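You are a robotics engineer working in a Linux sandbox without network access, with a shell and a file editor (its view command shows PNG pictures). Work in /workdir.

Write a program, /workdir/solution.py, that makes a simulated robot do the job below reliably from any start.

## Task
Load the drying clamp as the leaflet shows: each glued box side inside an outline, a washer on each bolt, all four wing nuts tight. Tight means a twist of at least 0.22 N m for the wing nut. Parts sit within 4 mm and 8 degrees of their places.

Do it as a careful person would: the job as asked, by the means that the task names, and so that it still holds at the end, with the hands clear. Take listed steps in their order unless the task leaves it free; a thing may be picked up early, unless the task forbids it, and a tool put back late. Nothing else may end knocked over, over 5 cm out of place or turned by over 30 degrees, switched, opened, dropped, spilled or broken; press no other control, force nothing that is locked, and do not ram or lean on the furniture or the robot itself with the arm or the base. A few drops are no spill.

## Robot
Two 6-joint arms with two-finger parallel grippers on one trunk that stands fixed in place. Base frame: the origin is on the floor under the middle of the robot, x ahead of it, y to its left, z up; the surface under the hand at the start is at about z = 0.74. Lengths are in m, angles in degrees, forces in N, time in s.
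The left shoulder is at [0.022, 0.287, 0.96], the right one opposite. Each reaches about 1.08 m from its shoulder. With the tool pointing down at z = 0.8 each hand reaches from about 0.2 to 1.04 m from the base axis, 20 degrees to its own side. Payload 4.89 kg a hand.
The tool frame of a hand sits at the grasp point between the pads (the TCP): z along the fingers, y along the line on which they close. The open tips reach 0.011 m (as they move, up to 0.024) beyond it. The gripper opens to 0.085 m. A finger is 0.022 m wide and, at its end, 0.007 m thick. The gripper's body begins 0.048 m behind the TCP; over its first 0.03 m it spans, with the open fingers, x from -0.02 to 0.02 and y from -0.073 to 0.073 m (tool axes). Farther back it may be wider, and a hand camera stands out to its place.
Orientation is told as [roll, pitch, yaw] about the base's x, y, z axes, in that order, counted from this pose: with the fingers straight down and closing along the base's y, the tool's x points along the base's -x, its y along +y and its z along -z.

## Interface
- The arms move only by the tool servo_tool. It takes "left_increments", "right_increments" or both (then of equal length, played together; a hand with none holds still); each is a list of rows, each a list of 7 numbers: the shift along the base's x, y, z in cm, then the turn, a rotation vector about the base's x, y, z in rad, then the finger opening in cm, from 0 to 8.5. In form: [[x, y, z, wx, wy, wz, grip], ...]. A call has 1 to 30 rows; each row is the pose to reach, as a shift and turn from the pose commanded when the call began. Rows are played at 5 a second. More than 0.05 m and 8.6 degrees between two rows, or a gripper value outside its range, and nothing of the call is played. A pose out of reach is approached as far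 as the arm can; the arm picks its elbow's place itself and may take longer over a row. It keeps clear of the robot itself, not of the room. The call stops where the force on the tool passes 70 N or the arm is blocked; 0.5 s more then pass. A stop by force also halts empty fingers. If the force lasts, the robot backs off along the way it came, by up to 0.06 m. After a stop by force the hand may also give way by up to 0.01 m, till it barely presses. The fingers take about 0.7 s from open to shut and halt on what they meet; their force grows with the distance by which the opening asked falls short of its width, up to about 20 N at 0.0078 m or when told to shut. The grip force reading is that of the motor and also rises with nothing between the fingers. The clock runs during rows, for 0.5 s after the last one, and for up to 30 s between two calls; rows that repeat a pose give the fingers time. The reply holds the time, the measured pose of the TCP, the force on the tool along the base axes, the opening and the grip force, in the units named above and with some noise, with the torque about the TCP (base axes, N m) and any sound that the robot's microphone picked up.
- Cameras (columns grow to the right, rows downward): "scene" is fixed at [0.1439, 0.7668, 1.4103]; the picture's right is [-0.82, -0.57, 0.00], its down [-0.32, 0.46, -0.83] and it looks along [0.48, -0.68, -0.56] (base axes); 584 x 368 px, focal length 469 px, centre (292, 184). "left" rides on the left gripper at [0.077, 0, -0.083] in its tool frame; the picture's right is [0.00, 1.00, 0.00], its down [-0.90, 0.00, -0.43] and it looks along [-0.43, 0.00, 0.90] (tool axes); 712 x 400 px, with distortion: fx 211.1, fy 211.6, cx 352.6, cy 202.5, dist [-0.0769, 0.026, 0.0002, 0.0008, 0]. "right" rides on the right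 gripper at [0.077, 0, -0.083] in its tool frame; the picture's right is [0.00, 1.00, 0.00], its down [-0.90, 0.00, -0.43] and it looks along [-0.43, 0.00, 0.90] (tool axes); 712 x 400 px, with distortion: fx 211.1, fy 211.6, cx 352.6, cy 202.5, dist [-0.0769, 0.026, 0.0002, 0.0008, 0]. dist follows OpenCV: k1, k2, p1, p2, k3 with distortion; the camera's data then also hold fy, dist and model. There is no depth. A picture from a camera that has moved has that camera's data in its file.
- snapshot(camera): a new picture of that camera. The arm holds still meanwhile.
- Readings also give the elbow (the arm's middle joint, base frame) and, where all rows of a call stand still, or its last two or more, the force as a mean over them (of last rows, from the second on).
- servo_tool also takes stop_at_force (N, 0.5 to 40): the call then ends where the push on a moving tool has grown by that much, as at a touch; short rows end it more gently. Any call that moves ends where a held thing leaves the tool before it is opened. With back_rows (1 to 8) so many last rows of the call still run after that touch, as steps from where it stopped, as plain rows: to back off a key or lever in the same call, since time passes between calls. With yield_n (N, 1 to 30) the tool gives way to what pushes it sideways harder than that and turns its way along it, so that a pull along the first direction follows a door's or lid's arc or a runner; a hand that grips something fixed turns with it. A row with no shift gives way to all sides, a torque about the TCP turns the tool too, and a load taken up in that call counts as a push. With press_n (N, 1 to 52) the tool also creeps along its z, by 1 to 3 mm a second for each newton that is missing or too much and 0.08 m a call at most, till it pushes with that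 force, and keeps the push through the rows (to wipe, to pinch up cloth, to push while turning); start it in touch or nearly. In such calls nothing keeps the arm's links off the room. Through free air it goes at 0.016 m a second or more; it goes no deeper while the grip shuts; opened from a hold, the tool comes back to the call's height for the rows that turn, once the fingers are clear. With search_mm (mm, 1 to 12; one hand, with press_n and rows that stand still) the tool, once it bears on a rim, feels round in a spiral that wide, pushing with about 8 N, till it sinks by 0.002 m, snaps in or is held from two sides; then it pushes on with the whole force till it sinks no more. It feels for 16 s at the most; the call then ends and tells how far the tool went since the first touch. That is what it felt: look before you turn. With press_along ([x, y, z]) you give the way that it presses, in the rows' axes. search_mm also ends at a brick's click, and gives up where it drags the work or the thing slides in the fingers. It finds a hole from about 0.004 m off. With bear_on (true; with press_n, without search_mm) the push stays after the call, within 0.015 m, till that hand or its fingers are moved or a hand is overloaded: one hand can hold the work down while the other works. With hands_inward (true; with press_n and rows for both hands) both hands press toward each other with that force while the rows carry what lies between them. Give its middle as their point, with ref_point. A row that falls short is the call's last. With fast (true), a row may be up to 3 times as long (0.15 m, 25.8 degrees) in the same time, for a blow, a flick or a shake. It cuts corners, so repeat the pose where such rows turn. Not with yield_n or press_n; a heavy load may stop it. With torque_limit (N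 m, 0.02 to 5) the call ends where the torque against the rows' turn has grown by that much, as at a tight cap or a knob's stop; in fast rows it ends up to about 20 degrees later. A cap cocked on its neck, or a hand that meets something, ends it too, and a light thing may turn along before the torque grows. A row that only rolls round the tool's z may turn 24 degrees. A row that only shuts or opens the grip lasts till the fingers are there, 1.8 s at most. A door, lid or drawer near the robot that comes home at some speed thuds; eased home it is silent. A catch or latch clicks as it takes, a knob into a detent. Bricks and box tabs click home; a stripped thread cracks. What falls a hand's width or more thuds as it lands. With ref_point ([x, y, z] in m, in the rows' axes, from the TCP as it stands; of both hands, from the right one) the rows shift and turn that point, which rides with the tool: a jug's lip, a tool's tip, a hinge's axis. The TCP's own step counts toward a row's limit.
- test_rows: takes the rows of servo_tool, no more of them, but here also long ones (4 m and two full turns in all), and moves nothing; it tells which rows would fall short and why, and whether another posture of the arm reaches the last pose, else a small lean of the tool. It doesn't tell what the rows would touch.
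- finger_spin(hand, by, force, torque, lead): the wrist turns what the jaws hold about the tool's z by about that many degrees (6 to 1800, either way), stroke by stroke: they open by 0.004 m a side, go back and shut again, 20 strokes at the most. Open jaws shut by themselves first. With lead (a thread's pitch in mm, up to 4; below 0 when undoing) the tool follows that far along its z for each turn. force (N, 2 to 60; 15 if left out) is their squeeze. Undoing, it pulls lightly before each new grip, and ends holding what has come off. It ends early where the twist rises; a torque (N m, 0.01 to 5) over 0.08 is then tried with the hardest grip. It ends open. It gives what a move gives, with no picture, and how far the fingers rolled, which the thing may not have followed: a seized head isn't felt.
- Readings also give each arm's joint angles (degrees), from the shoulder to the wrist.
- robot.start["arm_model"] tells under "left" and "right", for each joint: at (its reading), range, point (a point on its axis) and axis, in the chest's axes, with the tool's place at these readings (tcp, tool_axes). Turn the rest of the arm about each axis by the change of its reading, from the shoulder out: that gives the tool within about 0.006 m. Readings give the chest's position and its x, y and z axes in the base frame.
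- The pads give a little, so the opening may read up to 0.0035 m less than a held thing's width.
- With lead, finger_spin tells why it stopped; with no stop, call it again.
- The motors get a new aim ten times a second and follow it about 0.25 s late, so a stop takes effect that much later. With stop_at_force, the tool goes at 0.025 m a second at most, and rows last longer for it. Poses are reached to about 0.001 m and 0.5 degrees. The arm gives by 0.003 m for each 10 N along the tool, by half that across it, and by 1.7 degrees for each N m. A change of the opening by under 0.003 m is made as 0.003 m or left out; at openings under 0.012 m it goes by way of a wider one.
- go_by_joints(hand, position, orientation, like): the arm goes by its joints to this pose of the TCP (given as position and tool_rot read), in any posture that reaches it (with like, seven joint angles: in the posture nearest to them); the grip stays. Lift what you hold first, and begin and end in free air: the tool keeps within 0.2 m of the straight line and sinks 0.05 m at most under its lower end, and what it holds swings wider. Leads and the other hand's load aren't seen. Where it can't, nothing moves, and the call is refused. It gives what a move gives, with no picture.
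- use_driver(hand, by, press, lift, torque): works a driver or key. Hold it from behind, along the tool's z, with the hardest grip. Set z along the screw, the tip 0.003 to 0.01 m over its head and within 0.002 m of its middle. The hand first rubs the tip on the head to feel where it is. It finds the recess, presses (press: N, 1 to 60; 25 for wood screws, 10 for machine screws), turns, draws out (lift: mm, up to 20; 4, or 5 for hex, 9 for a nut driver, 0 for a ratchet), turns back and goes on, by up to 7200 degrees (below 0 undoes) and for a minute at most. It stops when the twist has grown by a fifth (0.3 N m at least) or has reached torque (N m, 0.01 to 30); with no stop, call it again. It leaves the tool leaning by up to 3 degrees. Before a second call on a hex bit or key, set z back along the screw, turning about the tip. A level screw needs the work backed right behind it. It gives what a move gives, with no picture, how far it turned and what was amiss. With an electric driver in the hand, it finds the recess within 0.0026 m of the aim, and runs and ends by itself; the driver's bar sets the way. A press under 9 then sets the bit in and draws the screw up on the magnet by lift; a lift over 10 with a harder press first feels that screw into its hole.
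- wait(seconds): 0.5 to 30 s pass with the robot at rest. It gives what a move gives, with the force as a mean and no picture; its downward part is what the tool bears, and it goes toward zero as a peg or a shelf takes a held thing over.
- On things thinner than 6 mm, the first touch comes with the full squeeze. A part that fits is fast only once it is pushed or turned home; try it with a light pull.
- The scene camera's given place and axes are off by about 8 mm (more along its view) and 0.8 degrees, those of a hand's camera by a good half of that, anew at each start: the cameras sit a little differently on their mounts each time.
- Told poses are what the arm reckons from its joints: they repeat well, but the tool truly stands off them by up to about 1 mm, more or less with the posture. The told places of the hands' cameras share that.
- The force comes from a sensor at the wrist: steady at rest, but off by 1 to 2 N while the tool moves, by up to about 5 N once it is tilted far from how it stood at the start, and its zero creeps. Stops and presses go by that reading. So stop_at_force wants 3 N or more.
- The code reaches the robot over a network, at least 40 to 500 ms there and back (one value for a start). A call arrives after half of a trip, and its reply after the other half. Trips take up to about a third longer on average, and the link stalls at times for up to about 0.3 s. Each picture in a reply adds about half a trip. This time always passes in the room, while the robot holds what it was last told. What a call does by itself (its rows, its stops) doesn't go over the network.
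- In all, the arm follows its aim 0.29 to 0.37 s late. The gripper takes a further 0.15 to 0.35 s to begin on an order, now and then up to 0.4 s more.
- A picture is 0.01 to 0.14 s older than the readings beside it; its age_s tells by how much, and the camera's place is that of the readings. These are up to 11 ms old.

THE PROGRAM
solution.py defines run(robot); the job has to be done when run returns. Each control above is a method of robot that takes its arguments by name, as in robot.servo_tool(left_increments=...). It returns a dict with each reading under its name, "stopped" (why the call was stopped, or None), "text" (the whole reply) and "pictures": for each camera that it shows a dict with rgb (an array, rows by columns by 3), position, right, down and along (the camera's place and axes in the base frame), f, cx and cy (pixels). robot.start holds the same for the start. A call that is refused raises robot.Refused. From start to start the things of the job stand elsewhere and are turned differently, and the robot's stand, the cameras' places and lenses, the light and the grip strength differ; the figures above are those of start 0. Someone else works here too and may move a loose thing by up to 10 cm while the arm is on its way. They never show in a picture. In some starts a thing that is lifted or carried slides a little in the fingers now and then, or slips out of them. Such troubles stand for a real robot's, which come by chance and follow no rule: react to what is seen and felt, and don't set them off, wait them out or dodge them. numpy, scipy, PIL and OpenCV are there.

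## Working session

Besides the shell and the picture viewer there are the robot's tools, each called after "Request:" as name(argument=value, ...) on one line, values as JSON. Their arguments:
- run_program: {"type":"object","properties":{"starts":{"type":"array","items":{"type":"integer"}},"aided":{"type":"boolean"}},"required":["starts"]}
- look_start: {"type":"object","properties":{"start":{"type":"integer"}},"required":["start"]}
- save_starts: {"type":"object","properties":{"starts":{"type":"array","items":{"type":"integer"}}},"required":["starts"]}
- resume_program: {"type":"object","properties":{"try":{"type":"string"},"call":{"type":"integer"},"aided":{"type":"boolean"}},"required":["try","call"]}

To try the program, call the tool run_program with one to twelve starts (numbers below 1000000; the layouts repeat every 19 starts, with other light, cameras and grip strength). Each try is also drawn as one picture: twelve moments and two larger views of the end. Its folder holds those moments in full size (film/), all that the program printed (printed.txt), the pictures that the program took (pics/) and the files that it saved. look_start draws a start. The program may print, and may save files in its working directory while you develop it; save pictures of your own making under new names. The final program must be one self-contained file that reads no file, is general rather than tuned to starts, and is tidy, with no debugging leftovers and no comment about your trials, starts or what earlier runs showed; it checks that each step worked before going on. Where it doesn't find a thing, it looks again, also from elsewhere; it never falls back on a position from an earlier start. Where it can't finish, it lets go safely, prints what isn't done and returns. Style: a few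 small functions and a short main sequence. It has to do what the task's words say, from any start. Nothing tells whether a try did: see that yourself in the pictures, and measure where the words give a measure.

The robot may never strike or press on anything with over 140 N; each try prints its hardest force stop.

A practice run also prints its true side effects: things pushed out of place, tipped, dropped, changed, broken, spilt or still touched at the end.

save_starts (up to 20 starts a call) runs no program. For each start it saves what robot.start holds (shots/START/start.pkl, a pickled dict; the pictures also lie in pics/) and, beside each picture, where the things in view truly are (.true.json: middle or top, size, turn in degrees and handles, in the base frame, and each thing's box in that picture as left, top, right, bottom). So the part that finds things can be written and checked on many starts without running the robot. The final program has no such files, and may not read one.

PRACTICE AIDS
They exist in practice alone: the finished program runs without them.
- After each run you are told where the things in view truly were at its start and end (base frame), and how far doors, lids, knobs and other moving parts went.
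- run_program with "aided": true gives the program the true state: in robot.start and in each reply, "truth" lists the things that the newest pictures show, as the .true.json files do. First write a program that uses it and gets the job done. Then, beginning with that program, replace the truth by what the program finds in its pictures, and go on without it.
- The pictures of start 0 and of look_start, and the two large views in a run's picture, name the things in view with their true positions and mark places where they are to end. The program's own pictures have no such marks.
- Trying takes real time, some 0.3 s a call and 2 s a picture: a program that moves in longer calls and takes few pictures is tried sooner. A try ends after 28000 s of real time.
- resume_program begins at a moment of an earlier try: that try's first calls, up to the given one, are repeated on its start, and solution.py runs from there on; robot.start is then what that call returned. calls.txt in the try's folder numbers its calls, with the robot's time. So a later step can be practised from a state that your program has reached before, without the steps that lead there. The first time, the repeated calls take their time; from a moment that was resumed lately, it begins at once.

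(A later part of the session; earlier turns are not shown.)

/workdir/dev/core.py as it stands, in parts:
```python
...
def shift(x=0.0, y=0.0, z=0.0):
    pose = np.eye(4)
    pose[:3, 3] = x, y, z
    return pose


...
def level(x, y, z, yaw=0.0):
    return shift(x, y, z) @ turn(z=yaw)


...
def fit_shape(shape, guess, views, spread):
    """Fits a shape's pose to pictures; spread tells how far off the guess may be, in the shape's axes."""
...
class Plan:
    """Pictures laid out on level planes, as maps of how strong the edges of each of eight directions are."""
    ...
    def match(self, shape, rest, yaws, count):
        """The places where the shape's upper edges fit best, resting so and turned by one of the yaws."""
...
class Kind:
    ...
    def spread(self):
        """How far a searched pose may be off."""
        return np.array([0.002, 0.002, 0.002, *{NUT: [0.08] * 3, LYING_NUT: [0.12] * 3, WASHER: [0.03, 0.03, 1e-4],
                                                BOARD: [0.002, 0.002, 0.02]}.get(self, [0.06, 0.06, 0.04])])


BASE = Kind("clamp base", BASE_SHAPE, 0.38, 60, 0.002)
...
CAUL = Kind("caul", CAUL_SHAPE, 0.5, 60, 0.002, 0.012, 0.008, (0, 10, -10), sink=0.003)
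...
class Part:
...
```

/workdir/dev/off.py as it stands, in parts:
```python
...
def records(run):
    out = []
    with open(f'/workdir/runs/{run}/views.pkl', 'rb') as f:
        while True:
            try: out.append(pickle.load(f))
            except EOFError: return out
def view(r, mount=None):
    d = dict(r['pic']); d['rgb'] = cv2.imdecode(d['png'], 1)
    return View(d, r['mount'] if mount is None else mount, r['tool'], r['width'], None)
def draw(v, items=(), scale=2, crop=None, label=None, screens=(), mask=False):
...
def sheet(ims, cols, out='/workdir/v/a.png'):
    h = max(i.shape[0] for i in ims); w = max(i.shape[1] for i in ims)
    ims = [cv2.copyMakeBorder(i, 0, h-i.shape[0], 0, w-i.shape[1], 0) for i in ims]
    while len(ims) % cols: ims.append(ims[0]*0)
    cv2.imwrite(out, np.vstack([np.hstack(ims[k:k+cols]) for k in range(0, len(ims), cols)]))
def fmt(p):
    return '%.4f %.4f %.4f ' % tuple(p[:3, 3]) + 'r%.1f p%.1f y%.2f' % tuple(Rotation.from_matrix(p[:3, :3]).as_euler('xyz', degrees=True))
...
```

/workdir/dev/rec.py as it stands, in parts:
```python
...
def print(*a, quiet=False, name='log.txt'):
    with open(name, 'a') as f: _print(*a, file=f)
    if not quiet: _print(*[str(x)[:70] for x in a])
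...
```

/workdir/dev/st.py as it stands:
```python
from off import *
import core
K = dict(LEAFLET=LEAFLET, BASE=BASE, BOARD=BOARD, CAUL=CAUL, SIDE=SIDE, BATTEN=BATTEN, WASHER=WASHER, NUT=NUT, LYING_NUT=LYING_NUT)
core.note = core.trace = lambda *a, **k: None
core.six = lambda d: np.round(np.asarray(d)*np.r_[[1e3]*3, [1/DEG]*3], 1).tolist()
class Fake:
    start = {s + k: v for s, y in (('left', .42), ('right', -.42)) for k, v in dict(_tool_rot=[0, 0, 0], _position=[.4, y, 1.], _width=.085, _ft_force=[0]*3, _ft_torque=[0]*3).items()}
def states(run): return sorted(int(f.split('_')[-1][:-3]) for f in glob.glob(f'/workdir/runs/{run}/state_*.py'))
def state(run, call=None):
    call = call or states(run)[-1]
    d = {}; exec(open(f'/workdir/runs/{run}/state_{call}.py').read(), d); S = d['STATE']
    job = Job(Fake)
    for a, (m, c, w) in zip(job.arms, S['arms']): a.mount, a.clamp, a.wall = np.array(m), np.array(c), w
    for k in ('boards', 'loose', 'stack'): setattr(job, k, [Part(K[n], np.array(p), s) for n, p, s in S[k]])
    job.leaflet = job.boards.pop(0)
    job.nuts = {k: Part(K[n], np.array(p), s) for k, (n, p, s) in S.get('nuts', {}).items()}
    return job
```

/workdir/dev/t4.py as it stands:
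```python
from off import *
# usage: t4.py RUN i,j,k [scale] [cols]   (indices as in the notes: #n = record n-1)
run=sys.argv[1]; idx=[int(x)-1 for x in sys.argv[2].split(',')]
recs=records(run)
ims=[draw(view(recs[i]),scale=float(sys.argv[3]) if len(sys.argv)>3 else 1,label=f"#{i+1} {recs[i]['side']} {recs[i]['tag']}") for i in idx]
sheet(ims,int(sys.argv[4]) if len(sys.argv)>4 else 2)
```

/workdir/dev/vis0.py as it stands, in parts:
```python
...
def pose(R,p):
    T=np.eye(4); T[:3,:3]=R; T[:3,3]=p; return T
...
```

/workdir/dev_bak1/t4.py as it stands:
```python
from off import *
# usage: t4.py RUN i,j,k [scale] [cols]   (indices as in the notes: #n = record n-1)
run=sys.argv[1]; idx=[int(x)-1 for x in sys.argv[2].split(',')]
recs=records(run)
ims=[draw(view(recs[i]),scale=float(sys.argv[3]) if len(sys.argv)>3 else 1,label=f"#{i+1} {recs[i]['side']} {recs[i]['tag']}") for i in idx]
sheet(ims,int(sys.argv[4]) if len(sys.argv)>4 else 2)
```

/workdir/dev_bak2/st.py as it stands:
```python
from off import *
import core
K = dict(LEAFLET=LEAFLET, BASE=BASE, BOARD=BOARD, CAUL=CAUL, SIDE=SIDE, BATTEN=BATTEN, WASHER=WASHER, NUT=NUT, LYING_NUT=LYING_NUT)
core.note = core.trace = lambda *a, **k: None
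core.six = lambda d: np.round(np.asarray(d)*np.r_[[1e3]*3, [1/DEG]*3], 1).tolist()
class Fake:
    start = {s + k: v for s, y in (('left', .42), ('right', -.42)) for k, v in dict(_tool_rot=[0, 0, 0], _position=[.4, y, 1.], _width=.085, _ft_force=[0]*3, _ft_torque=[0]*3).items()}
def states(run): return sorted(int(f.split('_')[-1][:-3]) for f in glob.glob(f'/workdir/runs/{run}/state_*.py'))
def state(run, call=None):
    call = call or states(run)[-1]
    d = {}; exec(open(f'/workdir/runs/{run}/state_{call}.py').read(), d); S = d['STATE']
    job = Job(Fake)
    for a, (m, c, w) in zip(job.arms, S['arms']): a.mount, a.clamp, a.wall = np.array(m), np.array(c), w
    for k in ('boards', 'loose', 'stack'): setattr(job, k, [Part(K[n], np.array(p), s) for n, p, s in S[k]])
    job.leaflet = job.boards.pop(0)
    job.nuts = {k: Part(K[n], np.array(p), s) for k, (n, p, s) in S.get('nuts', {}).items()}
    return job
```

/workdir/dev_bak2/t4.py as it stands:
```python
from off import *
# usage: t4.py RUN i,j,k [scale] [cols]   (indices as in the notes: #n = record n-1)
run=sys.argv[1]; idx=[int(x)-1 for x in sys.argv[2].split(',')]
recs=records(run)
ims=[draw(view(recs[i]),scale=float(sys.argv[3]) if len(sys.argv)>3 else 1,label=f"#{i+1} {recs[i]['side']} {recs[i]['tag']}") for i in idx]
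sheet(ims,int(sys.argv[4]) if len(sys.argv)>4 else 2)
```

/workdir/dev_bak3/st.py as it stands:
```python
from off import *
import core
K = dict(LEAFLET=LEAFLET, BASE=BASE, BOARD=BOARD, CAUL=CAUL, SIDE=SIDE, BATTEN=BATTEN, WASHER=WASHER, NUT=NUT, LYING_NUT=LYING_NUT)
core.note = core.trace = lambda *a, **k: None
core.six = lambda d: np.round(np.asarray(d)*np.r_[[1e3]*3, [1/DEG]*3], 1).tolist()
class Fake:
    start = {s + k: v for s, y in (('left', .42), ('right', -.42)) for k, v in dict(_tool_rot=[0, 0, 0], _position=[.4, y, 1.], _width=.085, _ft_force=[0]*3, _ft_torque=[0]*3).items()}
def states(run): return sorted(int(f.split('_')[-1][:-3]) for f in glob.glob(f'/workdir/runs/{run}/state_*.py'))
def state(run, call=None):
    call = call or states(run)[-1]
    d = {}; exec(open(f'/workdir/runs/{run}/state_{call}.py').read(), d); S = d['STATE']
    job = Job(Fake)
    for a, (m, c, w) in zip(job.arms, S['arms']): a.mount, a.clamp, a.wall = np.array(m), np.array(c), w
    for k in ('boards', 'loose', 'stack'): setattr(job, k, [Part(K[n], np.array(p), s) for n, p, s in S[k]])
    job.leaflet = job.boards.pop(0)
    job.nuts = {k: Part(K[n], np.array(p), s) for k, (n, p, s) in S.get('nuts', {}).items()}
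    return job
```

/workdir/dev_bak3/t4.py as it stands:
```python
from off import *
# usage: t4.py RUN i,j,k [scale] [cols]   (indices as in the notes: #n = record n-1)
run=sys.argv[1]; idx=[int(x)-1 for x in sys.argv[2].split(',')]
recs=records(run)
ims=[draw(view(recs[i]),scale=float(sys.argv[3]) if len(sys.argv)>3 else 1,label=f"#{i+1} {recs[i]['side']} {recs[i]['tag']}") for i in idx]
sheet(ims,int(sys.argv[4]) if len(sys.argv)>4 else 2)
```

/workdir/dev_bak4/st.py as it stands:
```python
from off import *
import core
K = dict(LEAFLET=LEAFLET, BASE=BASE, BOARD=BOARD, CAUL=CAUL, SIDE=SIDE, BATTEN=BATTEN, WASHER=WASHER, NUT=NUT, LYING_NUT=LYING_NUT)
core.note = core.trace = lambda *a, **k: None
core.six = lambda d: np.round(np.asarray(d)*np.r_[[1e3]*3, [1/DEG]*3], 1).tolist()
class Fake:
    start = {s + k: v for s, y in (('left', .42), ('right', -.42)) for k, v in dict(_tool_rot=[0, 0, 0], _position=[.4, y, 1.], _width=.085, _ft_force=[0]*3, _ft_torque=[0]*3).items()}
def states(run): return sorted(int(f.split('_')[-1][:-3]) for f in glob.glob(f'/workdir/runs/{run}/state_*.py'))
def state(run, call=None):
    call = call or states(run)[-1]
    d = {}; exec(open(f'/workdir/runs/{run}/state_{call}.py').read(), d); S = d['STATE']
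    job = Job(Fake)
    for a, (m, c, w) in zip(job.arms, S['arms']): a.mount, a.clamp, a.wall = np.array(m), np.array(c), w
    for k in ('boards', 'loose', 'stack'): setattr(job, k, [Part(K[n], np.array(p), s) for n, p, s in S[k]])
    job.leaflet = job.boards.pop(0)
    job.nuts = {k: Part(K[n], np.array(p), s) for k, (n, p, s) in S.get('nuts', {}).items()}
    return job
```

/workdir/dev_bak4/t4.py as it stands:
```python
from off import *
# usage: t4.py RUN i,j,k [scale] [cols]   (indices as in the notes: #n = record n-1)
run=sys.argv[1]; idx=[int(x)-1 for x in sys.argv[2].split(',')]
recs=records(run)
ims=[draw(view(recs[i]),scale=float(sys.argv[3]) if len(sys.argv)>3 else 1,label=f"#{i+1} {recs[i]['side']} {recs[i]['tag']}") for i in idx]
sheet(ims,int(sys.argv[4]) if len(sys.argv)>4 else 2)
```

View /workdir/v/a.png

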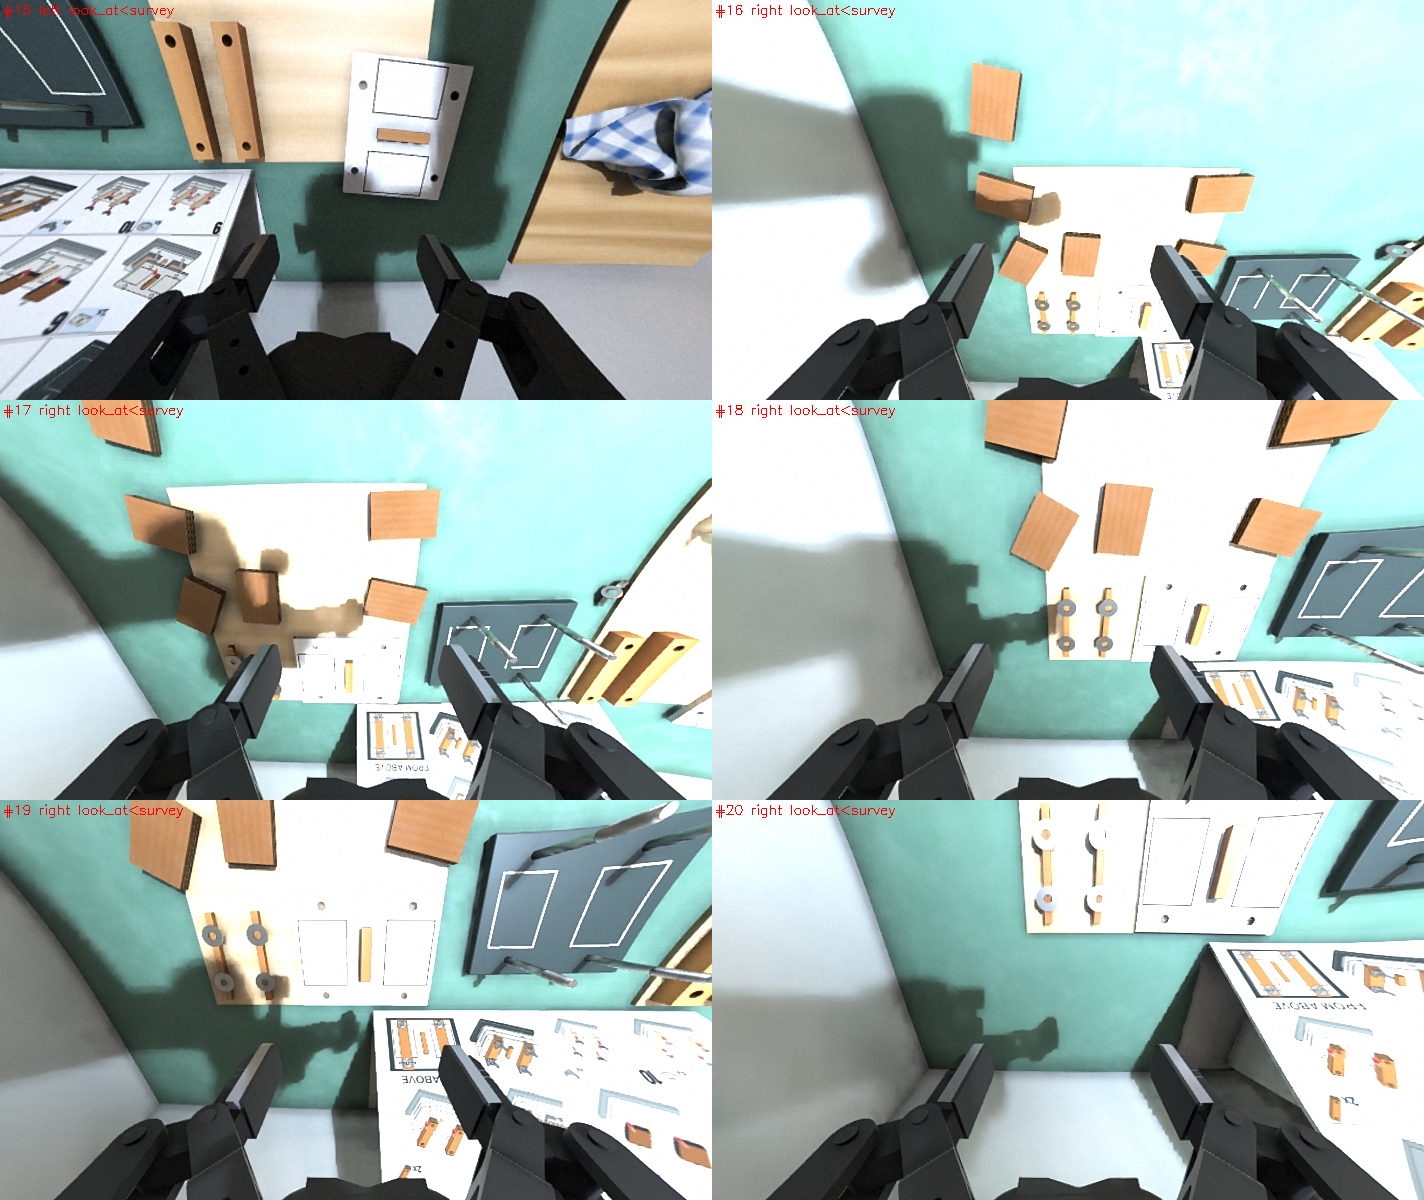

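```bash
cd /workdir/dev; cat > t44.py <<'EOF'
from st import *
run='021_start62'; job=state(run,states(run)[0]); R=records(run)
idx=[i for i,r in enumerate(R) if r['tag'].endswith('survey') and r['side']=='right']
arm=job.arms[1]; centre=arm.clamp[:3,3]
print(len(job.boards), [b.pose[:3,3] for b in job.boards])
for k in range(0,min(15,len(idx)),5):
    V=[view(R[i]) for i in idx[k:k+5]]
    f=fit_shape(CAUL.shape,level(.772,-.219,.746,np.pi/2),V,CAUL.spread())
    print(fmt(f.pose),f.support,f.in_view,[round(fit_shape(CAUL.shape,f.pose,[v],CAUL.spread()).support,2) for v in V])
    low, high = np.sort(centre[:2] + np.array([[-0.38, -0.08], [0.30, 0.58]]) * [1, arm.outward], 0)
    plan=Plan(V,low,high,CAUL.cell,[Part(BASE,arm.clamp),job.leaflet])
    for s,p in plan.match(CAUL.shape,shift(z=.746),np.arange(60)*np.pi/60,5): print('  ',round(s,2),fmt(p))
    for v in V: print('   sat',(v.rgb.min(2)>245).mean().round(2),(v.rgb.min(2)>250).mean().round(2), v.rgb[v.rgb.min(2)>235].std(0).round(1), np.median(v.rgb[v.rgb.min(2)>235],0))
V=[view(R[i]) for i in idx[:5]]
sheet([draw(v,[],4,([.772,-.219,.746],100)) for v in V[2:4]],2)
EOF
python3 t44.py
```

```text
2 [array([0.67857191, 0.28356081, 0.73964587]), array([ 0.3577404 , -0.26452082,  0.73923828])]
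0.7719 -0.2204 0.7468 r-0.4 p-0.6 y89.96 0.4708189713786411 0.8860598345003182 [np.float64(0.32), np.float64(0.39), np.float64(0.46), np.float64(0.58), np.float64(0.74)]
   0.63 0.7705 -0.2192 0.7460 r0.0 p0.0 y90.00
   0.46 0.6005 -0.1652 0.7460 r0.0 p0.0 y177.00
   0.44 0.7585 -0.1772 0.7460 r0.0 p0.0 y177.00
   0.43 0.7605 -0.3512 0.7460 r0.0 p0.0 y0.00
   0.42 0.7965 -0.2192 0.7460 r0.0 p0.0 y90.00
   sat 0.22 0.21 [3.  0.8 1.8] [255. 255. 255.]
   sat 0.16 0.15 [2.7 0.9 2.4] [255. 255. 255.]
   sat 0.29 0.28 [2.6 0.8 1.8] [255. 255. 255.]
   sat 0.24 0.24 [1.6 1.  2.6] [255. 255. 255.]
   sat 0.22 0.2 [4.4 1.  2.1] [255. 255. 255.]
0.7722 -0.2202 0.7464 r-0.7 p-0.4 y90.08 0.49467951419916506 0.8752387014640356 [np.float64(0.31), np.float64(0.58), np.float64(0.49), np.float64(0.64), np.float64(0.68)]
   0.64 0.7725 -0.2192 0.7460 r0.0 p0.0 y90.00
   0.46 0.7725 -0.3052 0.7460 r0.0 p0.0 y90.00
   0.43 0.7725 -0.3392 0.7460 r0.0 p0.0 y93.00
   0.41 0.7965 -0.2172 0.7460 r0.0 p0.0 y90.00
   0.4 0.7605 -0.1752 0.7460 r0.0 p0.0 y177.00
   sat 0.23 0.23 [4.2 0.9 1.8] [255. 255. 255.]
   sat 0.24 0.23 [1.9 0.9 2.2] [255. 255. 255.]
   sat 0.32 0.31 [2.2 0.9 1.6] [255. 255. 255.]
   sat 0.33 0.32 [1.6 1.  2.4] [255. 255. 255.]
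   sat 0.23 0.22 [1.9 1.1 2.6] [255. 255. 255.]
0.7723 -0.2200 0.7465 r-0.7 p-0.6 y90.02 0.43806430591894313 0.9020356234096693 [np.float64(0.3), np.float64(0.4), np.float64(0.43), np.float64(0.45), np.float64(0.74)]
   0.6 0.7725 -0.2192 0.7460 r0.0 p0.0 y90.00
   0.44 0.7765 -0.3092 0.7460 r0.0 p0.0 y96.00
   0.42 0.7745 -0.3372 0.7460 r0.0 p0.0 y93.00
   0.41 0.7605 -0.3492 0.7460 r0.0 p0.0 y0.00
   0.41 0.7965 -0.2192 0.7460 r0.0 p0.0 y90.00
   sat 0.21 0.18 [3.3 0.8 1.9] [255. 255. 255.]
   sat 0.21 0.2 [4.6 0.9 2.2] [255. 255. 255.]
   sat 0.33 0.32 [2.8 0.9 1.4] [255. 255. 255.]
   sat 0.35 0.34 [1.8 1.  1.9] [255. 255. 255.]
   sat 0.25 0.24 [1.7 1.  2.6] [255. 255. 255.]
```

View /workdir/v/a.png

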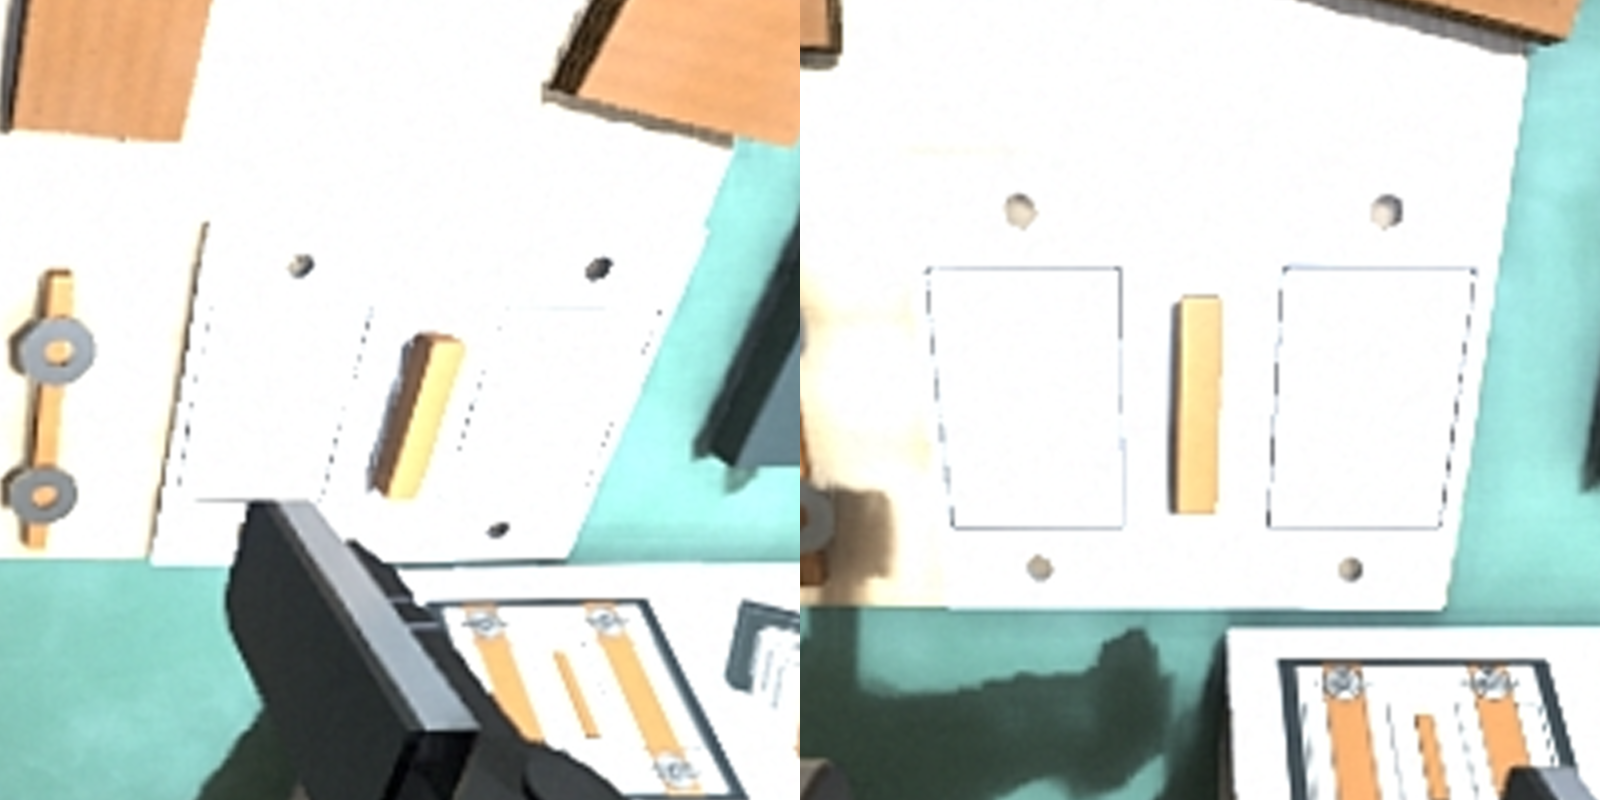

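```bash
cd /workdir/dev; python3 t4.py 021_start67 52,53,54,55,56,57 1 2; ls ../runs/021_start67 ../runs/021_start67/film; grep -n "" ../runs/021_start67/calls.txt | sed -n '126,134p;150,157p;176,186p' | cut -c1-220
```

```text
../runs/021_start67:
calls.txt
film
film.png
log.txt
pics
printed.txt
solution.py
state_122.py
state_55.py
state_98.py
trace.txt
views.pkl

../runs/021_start67/film:
00_0s.png
01_40s.png
02_68s.png
03_101s.png
04_151s.png
05_221s.png
06_280s.png
07_351s.png
08_465s.png
09_554s.png
10_715s.png
11_884s.png
126:126 332.1 s servo_tool
127:127 333.2 s servo_tool
128:128 334.4 s servo_tool
129:129 334.7 s snapshot
130:130 336.2 s servo_tool
131:131 338.9 s servo_tool
132:132 341.2 s servo_tool
133:133 343.6 s servo_tool
134:134 345.6 s servo_tool
150:150 378.9 s servo_tool
151:151 379.1 s snapshot
152:152 380.6 s servo_tool
153:153 383.4 s servo_tool
154:154 385.6 s servo_tool
155:155 388.1 s servo_tool
156:156 390.0 s servo_tool
157:157 392.1 s servo_tool
176:176 464.9 s servo_tool
177:177 466.0 s servo_tool
178:178 466.3 s snapshot
179:179 468.5 s servo_tool
180:180 471.6 s servo_tool
181:181 472.9 s servo_tool
182:182 473.2 s snapshot
183:183 474.6 s servo_tool
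184:184 476.4 s servo_tool
185:185 478.5 s servo_tool
186:186 480.2 s servo_tool
```

View /workdir/v/a.png

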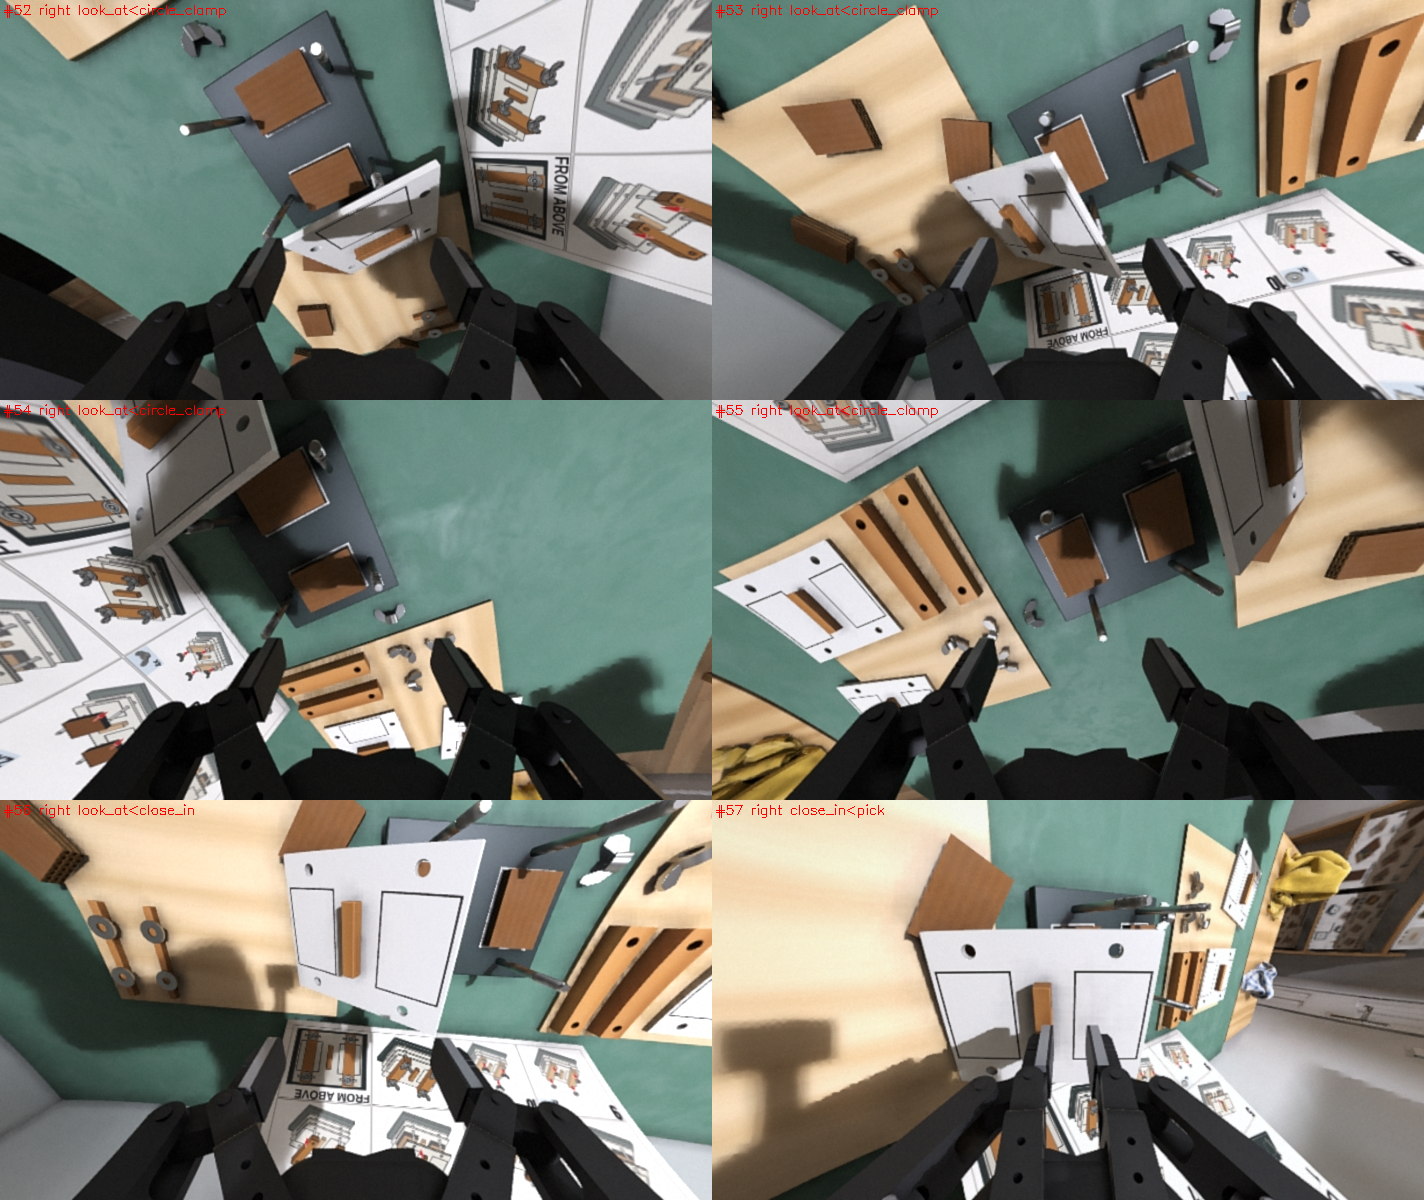

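```bash
cd /workdir/runs; awk '/stack 15 4/{f=1} f' 021_start66/log.txt | grep -v "clamp 0" | sed 's/np.float64//g' | cut -c1-150 | awk '/twist/{printf "%s(%s) ", $3,$4; next} {print ""; print}' | grep -v '^$' | head -150
```

```text
--- saved at call 737 stack 15 4
#147 tighten 0 make_snug
#148 stroke False 179 3.8 [48.5, 51.4, 74.6] [0.4, -0.3, 1.6] 0.05
#148 stroke False 180 3.8 [48.1, 51.5, 73.9] [0.8, -0.3, 1.5] 0.06
#148 stroke False 180 3.8 [47.8, 51.5, 73.3] [-0.5, -0.2, 1.5] 0.07
#148 stroke True 37 3.8 [47.6, 51.7, 73.2] [0.5, -0.7, 1.1] -0.08
#148 tighten 2 make_snug
#149 stroke False 181 3.8 [-47.4, -50.5, 74.6] [1.3, 0.4, 0.6] 0.04
#149 stroke True 171 3.8 [-47.4, -50.1, 74.0] [0.6, -0.2, 0.7] -0.06
#149 tighten 1 make_snug
#150 stroke False 180 3.8 [-48.0, 51.9, 74.6] [0.5, 0.2, 1.5] 0.04
#150 stroke False 180 3.8 [-47.9, 52.4, 73.9] [0.9, 0.1, 0.3] 0.06
#150 stroke True 99 3.8 [-47.6, 52.0, 73.6] [0.3, -0.2, 1.4] -0.11
#150 tighten 3 make_snug
#151 stroke False 180 3.8 [48.7, -50.2, 74.6] [0.8, -0.6, 1.5] 0.05
#151 stroke False 180 3.8 [47.9, -50.8, 73.9] [-3.1, 0.8, 2.3] 0.04
#151 stroke True 107 3.8 [47.5, -50.8, 73.6] [0.2, -0.1, 1.2] -0.09
--- saved at call 779 stack 15 4
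#151 tighten 0 make_tight
0.17(2) 0.2(2) 0.19(2) 0.2(2) 0.25(5.0) 0.28(2.5) 0.28(2.0) 0.28(2.0) 0.3(2.0) 0.32(2.0) 0.32(2.0) 0.35(2.0) 0.37(2.0) 
#152 tighten 2 make_tight
0.08(2) 0.09(2) 0.1(2) 0.11(2) 0.12(6.0) 0.09(6.0) 0.11(6.0) 0.12(6.0) 0.14(6.0) 0.14(6.0) 0.16(6.0) 0.16(6.0) 0.19(6.0) 0.2(5.5) 0.22(5.0) 0.17(4.0) 0.24(6.0) 0.24(3.0) 0.23(2) 0.3(3.5) 0.3(2.0) 0.3(2.0) 0.3(2.0) 0.34(2.0) 0.39(2.0) 
#153 tighten 1 make_tight
0.15(2) 0.17(2) 0.17(2) 0.21(2) 0.24(4.5) 0.29(3.0) 0.25(2.0) 0.24(2.5) 0.3(3.0) 0.36(2.0) 
#154 tighten 3 make_tight
0.03(2) 0.02(2) 0.03(2) 0.03(2) 0.01(6.0) 0.0(6.0) 0.03(6.0) 0.03(6.0) 0.03(6.0) 0.04(6.0) 0.02(6.0) 0.04(6.0) 0.05(6.0) 0.05(6.0) 0.09(6.0) 0.1(6.0) 0.14(6.0) 0.14(6.0) 0.17(2) 0.27(6.0) 0.22(2.0) 0.27(4.0) 0.28(2.0) 0.29(2.0) 0.32(2.0) 0.32(2.0) 0.31(2.0) 0.32(2.0) 0.4(2.0) 
#155 tighten 0 make_tight
#161 relocated 0.525 [-1.7, 2.6, -0.0, -0.0, -0.0, 0.1]
Mishap: the clamp has been moved.
#170 on clamp wing nut [-47.402, -51.039, 82.26] 0.779 0.543 0
#170 on clamp wing nut [48.749, 50.491, 81.158] 0.548 0.53 0
#170 on clamp wing nut [48.665, -51.544, 80.722] 0.53 0.56 4
#170 on clamp wing nut [-47.386, -51.012, 82.278] 0.792 0.543 4
#170 on clamp wing nut [48.709, 50.5, 81.149] 0.795 0.531 4
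#177 on bolt? [0.25, 0.27, 0.29, 0.27, 0.53, 0.53, 0.31, 0.28, 0.28] [0.847, -0.168, -1.449] 93.564
#177 tighten 0 make_tight
0.4(2) 
#178 tighten 2 make_tight
0.24(2) 0.25(2) 0.35(2) 
#179 tighten 1 make_tight
0.16(2) 0.27(2) 0.27(2) 0.23(2) 0.25(3.5) 0.26(2.5) 0.22(2.0) 0.24(4.0) 0.27(3.0) 0.25(2.0) 0.24(2.5) 0.18(3.0) 0.23(6.0) 
Mishap: the fingers lost a wing nut on its bolt.
#189 on clamp wing nut [-45.226, 53.443, 82.637] 1.085 0.577 0
#189 on clamp wing nut [48.458, -50.795, 80.775] 0.535 0.567 0
#189 on clamp wing nut [50.797, 51.179, 80.928] 0.48 0.511 0
#189 on clamp wing nut [48.461, -50.821, 80.735] 0.311 0.573 4
#189 on clamp wing nut [50.869, 51.184, 80.912] 0.994 0.511 4
#194 found wing nut [0.342, -0.229, 0.765] -90 16 0.454 True
#201 relocated 0.54 [0.9, 1.5, -0.0, 0.0, 0.0, -1.3]
Mishap: the clamp has been moved.
#208 on bolt? [0.5, 0.5, 0.5, 0.34, 0.26, 0.32, 0.32, 0.31, 0.31] [0.678, 0.243, -0.382] 28.539
#208 tighten 1 make_tight
0.36(2) 
--- saved at call 1048 stack 15 4
#211 on bolt? [0.22, 0.25, 0.26, 0.3, 0.48, 0.48, 0.29, 0.31, 0.24] [0.744, 0.051, -0.996] 93.281
#213 on bolt? [0.29, 0.35, 0.52, 0.52, 0.52, 0.29, 0.31, 0.31, 0.28] [0.338, 0.132, -0.271] 49.008
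#215 on bolt? [0.49, 0.49, 0.5, 0.33, 0.29, 0.28, 0.28, 0.31, 0.3] [0.936, 0.004, -2.84] 27.853
#217 on bolt? [0.28, 0.25, 0.27, 0.27, 0.48, 0.48, 0.48, 0.34, 0.31] [0.212, 0.124, -0.276] 105.657
#217 all done; profile follows
#219 on bolt? [0.27, 0.24, 0.27, 0.31, 0.53, 0.53, 0.32, 0.28, 0.28] [0.86, 0.063, -1.537] 93.306
#219 tracked [48.8, 50.8, 72.5] 92.303 seen 93.306
#220 profile 0 [(0.0, -0.05), (0.9, 0.24), (2.6, 0.47)] 0.004
#222 on bolt? [0.26, 0.35, 0.54, 0.53, 0.31, 0.28, 0.3, 0.3, 0.28] [0.695, 0.366, -0.039] 49.318
#222 tracked [-47.5, -49.8, 73.6] 47.858 seen 49.318
#223 profile 2 [(0.0, -0.01), (1.4, 0.15), (2.8, 0.14), (4.6, 0.1)] 0.004
#225 on bolt? [0.49, 0.51, 0.5, 0.32, 0.28, 0.32, 0.31, 0.32, 0.3] [0.779, 0.23, -1.064] 28.047
#225 tracked [-47.2, 51.2, 73.6] 27.189 seen 28.047
#226 profile 1 [(0.0, 0.02), (0.9, 0.31), (2.5, 0.51)] 0.005
#228 on bolt? [0.25, 0.26, 0.26, 0.27, 0.45, 0.45, 0.44, 0.32, 0.29] [0.707, 0.346, 0.236] 106.201
#228 tracked [47.2, -50.8, 73.1] 103.275 seen 106.201
#229 profile 3 [(0.0, 0.04), (1.0, 0.22), (2.1, 0.33), (4.6, 0.38)] 0.004
The clamp is loaded and its four wing nuts are tight.
```

```bash
cd /workdir/runs; awk '/#15[2-4] tighten/{f=1} /#155/{f=0} f' 021_start66/log.txt | cut -c1-100 | awk 'NR%2==1 || /tighten/' ; awk '/#177 tighten/{f=1} /#189/{f=0} f' 021_start66/log.txt | cut -c1-100
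```

```text
#152 tighten 2 make_tight
#153 twist 0.08 2 0.0 3.8 [1.3, -0.1, 2.0]
#153 twist 0.1 2 0.0 3.8 [0.5, 0.6, 1.5]
#153 twist 0.12 6.0 0.0 3.8 [0.4, 0.1, 1.1]
#153 twist 0.11 6.0 0.0 3.8 [-0.4, 0.5, 2.3]
#153 twist 0.14 6.0 0.0 3.8 [1.4, 0.9, 1.2]
#153 twist 0.16 6.0 0.0 3.8 [0.0, 0.2, 0.9]
#153 twist 0.19 6.0 0.0 3.8 [0.4, 0.7, 2.0]
#153 twist 0.22 5.0 0.0 3.8 [0.6, 0.2, 1.4]
#153 twist 0.24 6.0 0.0 4.5 [1.0, 0.6, 1.3]
#153 twist 0.23 2 -0.01 4.5 [-0.1, -2.8, 1.7]
#153 twist 0.3 2.0 -0.01 4.5 [-0.2, -2.9, 1.5]
#153 twist 0.3 2.0 -0.01 4.5 [0.2, -2.5, 0.0]
#153 twist 0.39 2.0 -0.01 4.5 [0.1, -3.0, 0.6]
#153 tighten 1 make_tight
#154 clamp 0.473 0.755 [-1.8, 3.3] 0.2
#154 twist 0.17 2 0.01 3.8 [-2.6, 1.3, 1.6]
#154 twist 0.21 2 0.01 3.8 [0.4, 0.6, 1.0]
#154 twist 0.29 3.0 0.01 4.5 [0.0, 0.8, 1.5]
#154 twist 0.24 2.5 0.01 4.5 [0.1, 0.1, 1.9]
#154 twist 0.36 2.0 0.01 4.5 [1.0, 0.1, 1.6]
#154 tighten 3 make_tight
#177 tighten 0 make_tight
#178 clamp 0.487 1.0 [-0.0, 0.3] 0.0
#178 twist 0.4 2 -0.01 4.5 [2.7, -6.5, 1.7]
#178 tighten 2 make_tight
#179 clamp 0.524 0.853 [-0.0, 0.0] -0.1
#179 twist 0.24 2 0.0 4.5 [0.8, -2.9, 1.1]
#179 twist 0.25 2 0.0 4.5 [0.7, -2.7, 1.5]
#179 twist 0.35 2 0.0 4.5 [-0.3, -2.6, 2.5]
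#179 tighten 1 make_tight
#180 clamp 0.509 0.806 [0.1, 0.7] 0.0
#180 twist 0.16 2 0.0 4.5 [-0.6, -1.0, 2.1]
#180 twist 0.27 2 0.0 4.5 [-1.9, -2.4, 2.0]
#180 twist 0.27 2 0.0 4.8 [-3.5, -1.6, 1.5]
#180 twist 0.23 2 0.0 4.8 [-5.8, -0.6, 4.3]
#180 twist 0.25 3.5 0.0 5.1 [-6.3, -0.4, 3.1]
#180 twist 0.26 2.5 0.0 5.1 [-7.7, -0.3, 4.2]
#180 twist 0.22 2.0 0.0 5.8 [-7.8, -1.0, 3.2]
#180 twist 0.24 4.0 0.0 6.1 [-9.1, 0.8, 3.9]
#180 twist 0.27 3.0 0.0 6.1 [-10.4, -1.3, 4.3]
#180 twist 0.25 2.0 0.0 6.1 [-11.3, 0.6, 4.7]
#180 twist 0.24 2.5 0.0 6.1 [-10.5, -3.3, 2.7]
#180 twist 0.18 3.0 0.0 6.4 [-9.8, -2.4, 4.0]
#180 twist 0.23 6.0 0.0 6.1 [-11.2, -3.2, 3.5]
Mishap: the fingers lost a wing nut on its bolt.
```

```bash
cd /workdir/runs; for s in 61 63 64 65 66 69 75 77 78 79; do echo == $s; awk '/stack 15 0/{f=1} /all done/{f=0} f' 021_start$s/log.txt | grep -E "clamp 0|relocated|tighten|saved" | awk '/tighten/{printf "T%s%s ", $3, substr($4,6,1); next} /saved/{printf "\n  | "; next} /relocated/{printf "RELOC "; next} {gsub(/[\[\],]/,""); printf "(%s %s %s) ", $5,$6,$7}'; echo; done | cut -c1-420
```

```text
== 61

  | (-0.1 0.3 0.0) (0.1 0.3 0.1) (0.1 -0.1 0.1) 
  | (0.4 0.1 0.3) (0.1 0.2 0.3) 
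  | (-0.0 0.6 0.2) (-0.3 0.6 0.2) (0.1 0.8 0.3) (-0.1 0.2 0.2) 
  | (0.2 0.9 -0.2) (-0.0 1.0 0.1) 
  | T0s (-0.2 0.9 -0.3) T2s (-0.1 1.2 0.3) T1s (-0.9 1.4 -0.2) T3s (-0.3 1.2 0.2) 
  | T0t (-0.5 0.9 -0.1) T2t (-0.3 0.9 -0.1) T1t (-0.9 1.4 0.1) T3t (-0.1 0.9 0.3) T0t (-0.3 1.4 -0.3) T2t (-0.6 0.9 -0.1) T1t (-0.6 1.6 -0.2) 
  | (-0.2 1.6 -0.1) (-0.3 1.0 -0.1) (-0.5 1.5 -0.1) (0.0 1.1 -0.2) 
== 63

  | (-0.6 0.1 -0.1) (-0.8 0.1 -0.1) 
  | (-0.3 0.2 -0.1) (-0.3 0.3 -0.3) 
  | (0.6 -0.3 0.2) (0.2 -0.3 0.1) 
  | (-0.0 -0.1 -0.1) (0.2 0.3 -0.2) 
  | T0s (0.1 -0.1 0.1) T2s (0.3 -0.1 0.0) T1s (0.2 0.2 0.0) T3s (0.0 0.1 -0.2) 
  | T0t (0.8 0.2 -0.3) T2t (0.2 0.2 -0.0) T1t (0.4 0.3 -0.0) T3t (0.6 -0.4 -0.1) T0t (0.6 0.3 -0.2) T2t (0.4 -0.2 -0.1) T1t (0.4 -0.3 -0.3) 
  | (0.4 0.4 -0.3) (0.5 -0.0 0.0) (0.2 0.1 -0.1) (0.4 -0.3 -0.2) 
== 64

  | (0.4 0.4 0.1) (0.1 0.2 0.1) 
  | (-0.0 1.1 0.7) (0.2 1.2 0.7) 
  | (-0.5 1.3 0.5) (-0.6 1.7 0.5) 
  | (-0.5 1.6 0.6) (-0.2 1.3 0.4) 
  | T0s (-0.7 1.2 0.4) T2s (-0.8 1.0 0.3) T1s (-1.6 -0.2 -0.2) T3s (-1.3 1.1 0.2) 
  | T0t (-1.6 1.0 0.3) T2t (-1.4 0.9 0.3) T1t (-1.8 1.7 0.1) T3t (-1.5 1.2 0.3) T0t (-1.6 1.2 0.2) T2t (-1.8 0.9 0.2) T1t (-2.1 1.7 0.3) T3t (-1.3 0.9 0.2) 
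  | (-1.9 1.4 0.4) (-1.5 1.1 0.3) (-1.6 1.4 0.3) (-1.4 1.0 0.3) 
== 65

  | (-0.7 0.0 0.1) (-0.4 -0.4 0.1) 
  | (-0.6 0.2 0.1) (-0.7 -0.4 0.2) 
  | (-1.1 0.6 0.1) (-1.2 -0.1 0.1) 
  | (-1.5 0.5 0.2) (-1.6 0.4 0.2) 
  | T0s (-1.7 0.4 -0.1) T2s (-1.1 -0.0 0.0) T1s (-1.7 0.8 -0.3) T3s (-1.6 1.2 -0.3) 
  | T0t (-2.1 1.0 -0.3) T2t (-1.6 0.3 -0.6) T1t (-2.0 0.9 -0.3) T3t (-2.0 1.2 -0.4) T0t (-1.8 1.3 -0.3) T2t (-2.0 0.5 -0.3) T1t (-2.1 1.1 -0.3) T3t (-1.7 1.0 -0.3) T0t (-2.0 1.3 -0.4) T2t (-1.8 0.9 -0.6) T1t (-2.0 1.3 -0.3) 
  | (-1.7 1.3 -0.3) (-1.5 0.8 -0.5) (-1.9 1.4 -0.3) (-1.8 1.7 -0.3) 
== 66

  | (-0.1 0.1 -0.0) (0.3 0.5 0.1) 
  | (-0.9 1.5 0.8) (-0.4 1.5 0.8) 
  | (-0.9 2.3 0.2) (-0.7 2.7 0.4) 
  | (-1.0 2.8 0.3) (-0.8 2.9 0.2) 
  | T0s (-1.0 2.4 0.2) T2s (-1.8 2.5 0.2) T1s (-1.6 2.2 0.1) T3s (-2.2 2.1 0.1) 
  | T0t (-1.8 2.5 0.2) T2t (-1.5 2.3 0.1) T1t (-1.8 3.3 0.2) T3t (-2.0 2.4 0.2) T0t (-1.8 2.8 0.2) RELOC (-0.0 0.2 -0.2) T0t (-0.0 0.3 0.0) T2t (-0.0 0.0 -0.1) T1t (0.1 0.7 0.0) (0.6 1.6 -1.3) RELOC (0.0 0.3 0.1) T1t (-0.2 0.5 -0.0) 
  | (-0.4 0.3 -0.1) (-0.4 -0.1 0.0) (-0.3 -0.1 0.0) (-0.5 0.1 -0.1) 
== 69

  | (-0.3 0.2 -0.1) (-0.1 0.3 -0.1) (-0.0 -0.0 -0.1) 
  | (0.4 0.8 -0.0) (0.1 0.3 0.0) 
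  | (-0.0 1.2 -0.1) (0.1 0.7 -0.0) 
  | (-0.0 1.0 -0.3) (0.3 1.3 -0.3) (0.4 1.2 -0.3) (0.3 1.3 -0.3) (0.4 1.0 -0.5) 
  | T0s (0.3 1.8 -0.1) T2s (1.1 2.4 0.2) T1s (0.1 2.1 -0.0) T3s (0.3 2.0 0.1) 
  | T0t (0.5 2.2 0.0) T2t (0.8 2.1 0.0) T1t (0.1 2.5 -0.2) T3t (0.8 2.3 -0.1) T0t (0.3 2.4 0.1) T2t (-0.0 1.9 -0.1) T1t (-0.2 2.7 -0.1) T3t (0.2 2.2 -0.1) T0t (0.4 2.4 -0.1) T2t (0.3 1.7 -0.4) T1t (-0.2 2.8 -0.2) 
  | (0.4 2.6 -0.4) (0.0 2.5 -0.4) (0.0 2.6 -0.5) (0.6 2.8 -0.7) 
== 75

  | (-0.1 0.1 -0.1) (0.3 0.0 -0.1) 
  | (0.6 -0.3 -0.1) (0.4 -0.6 -0.1) 
  | (-0.2 0.3 -0.4) (-0.3 0.1 -0.4) 
  | (-0.2 0.8 -0.5) (-0.4 0.3 -0.6) 
  | T0s (-0.2 0.8 -0.4) T2s (0.2 0.3 -0.1) T1s (-0.8 0.5 -0.5) T3s (-0.3 1.1 -0.6) 
  | T0t (-0.9 0.9 -0.6) T2t (-0.3 0.4 -0.5) T1t (-1.1 0.6 -0.6) T3t (0.0 0.5 -0.8) T0t (-0.5 0.7 -0.8) T2t (-0.7 0.2 -0.9) T1t (-0.7 0.7 -1.0) 
  | (-0.4 0.8 -1.0) (-0.4 0.3 -0.9) (-0.6 0.7 -1.0) (-0.2 0.8 -0.8) 
== 77

  | (-0.0 -0.1 0.1) (0.0 0.2 -0.1) 
  | (0.3 -0.1 -0.0) (0.2 -0.4 -0.0) 
  | (0.3 -0.1 0.1) (0.4 0.1 0.0) (0.2 -0.2 0.0) (0.5 -0.1 0.0) (0.2 -0.0 -0.1) 
  | (0.0 -0.3 -0.1) (-0.0 -0.1 -0.0) (0.1 -0.4 -0.0) (-0.1 -0.3 -0.0) 
  | T0s (0.3 -0.7 -0.1) T2s (0.1 -0.6 0.2) T1s (-0.5 -0.4 -0.2) T3s (-0.6 -0.2 -0.1) 
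  | T0t (-0.3 -0.3 -0.1) T2t (-0.5 -0.3 -0.2) T1t (-0.3 -0.5 -0.2) T3t (-0.1 -0.2 -0.0) T0t (-0.1 -0.6 -0.1) T2t (-0.4 -0.4 -0.1) T1t (-0.3 -0.4 -0.1) 
  | (-0.4 -0.3 -0.1) (-0.1 -0.5 -0.2) (-0.1 -0.2 -0.0) (-0.5 -0.4 -0.1) 
== 78

  | (0.3 0.1 -0.0) (0.2 0.2 -0.0) (0.4 0.2 0.0) (0.1 -0.1 -0.0) 
  | (0.7 0.4 0.1) (0.5 -0.0 0.3) 
  | (0.3 0.6 0.3) (0.1 -0.0 0.2) 
  | (0.4 1.0 -0.4) (0.4 0.9 -0.5) (0.3 1.0 -0.4) (0.2 0.8 -0.2) 
  | T0s (1.1 1.9 0.4) T2s (1.4 2.0 0.4) T1s (0.6 2.0 0.3) T3s (0.5 2.1 0.3) 
  | T0t (0.9 1.9 0.4) T2t (0.5 1.8 0.4) T1t (0.6 1.5 0.3) T3t (0.7 2.0 0.3) T0t (0.7 1.7 0.3) T2t (1.0 1.4 0.2) T1t (0.7 1.7 0.1) T3t (0.7 1.8 0.2) T0t (0.6 1.8 0.2) 
  | (0.8 2.2 0.2) (0.8 1.6 0.1) (0.5 2.6 0.3) (0.9 1.9 0.2) 
== 79

  | (-0.2 0.3 0.1) (0.0 0.2 0.1) 
  | (-0.6 0.7 0.5) (-0.3 0.5 0.3) 
  | (-0.8 0.4 0.1) (-0.8 0.9 0.2) 
  | (-1.0 0.8 0.2) (-0.9 1.0 0.1) 
  | T0s (-1.2 0.6 0.3) T2s (-1.4 0.3 0.1) T1s (-1.5 0.9 0.2) T3s (-1.5 0.8 -0.1) 
  | T0t (-1.6 0.9 0.1) T2t (-1.4 0.6 0.2) T1t (-1.5 1.0 0.0) T3t (-1.4 0.8 0.2) T0t (-1.3 1.1 0.0) T2t (-1.5 0.5 -0.1) T1t (-1.7 0.5 -0.1) T3t (-1.5 0.2 0.0) T0t (-1.6 0.6 -0.1) T2t (-1.8 0.6 -0.0) T1t (-1.6 0.4 -0.1) 
  | (-1.6 0.8 0.1) (-1.5 0.7 0.0) (-1.7 0.7 -0.0) (-1.4 0.4 -0.0) 
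```

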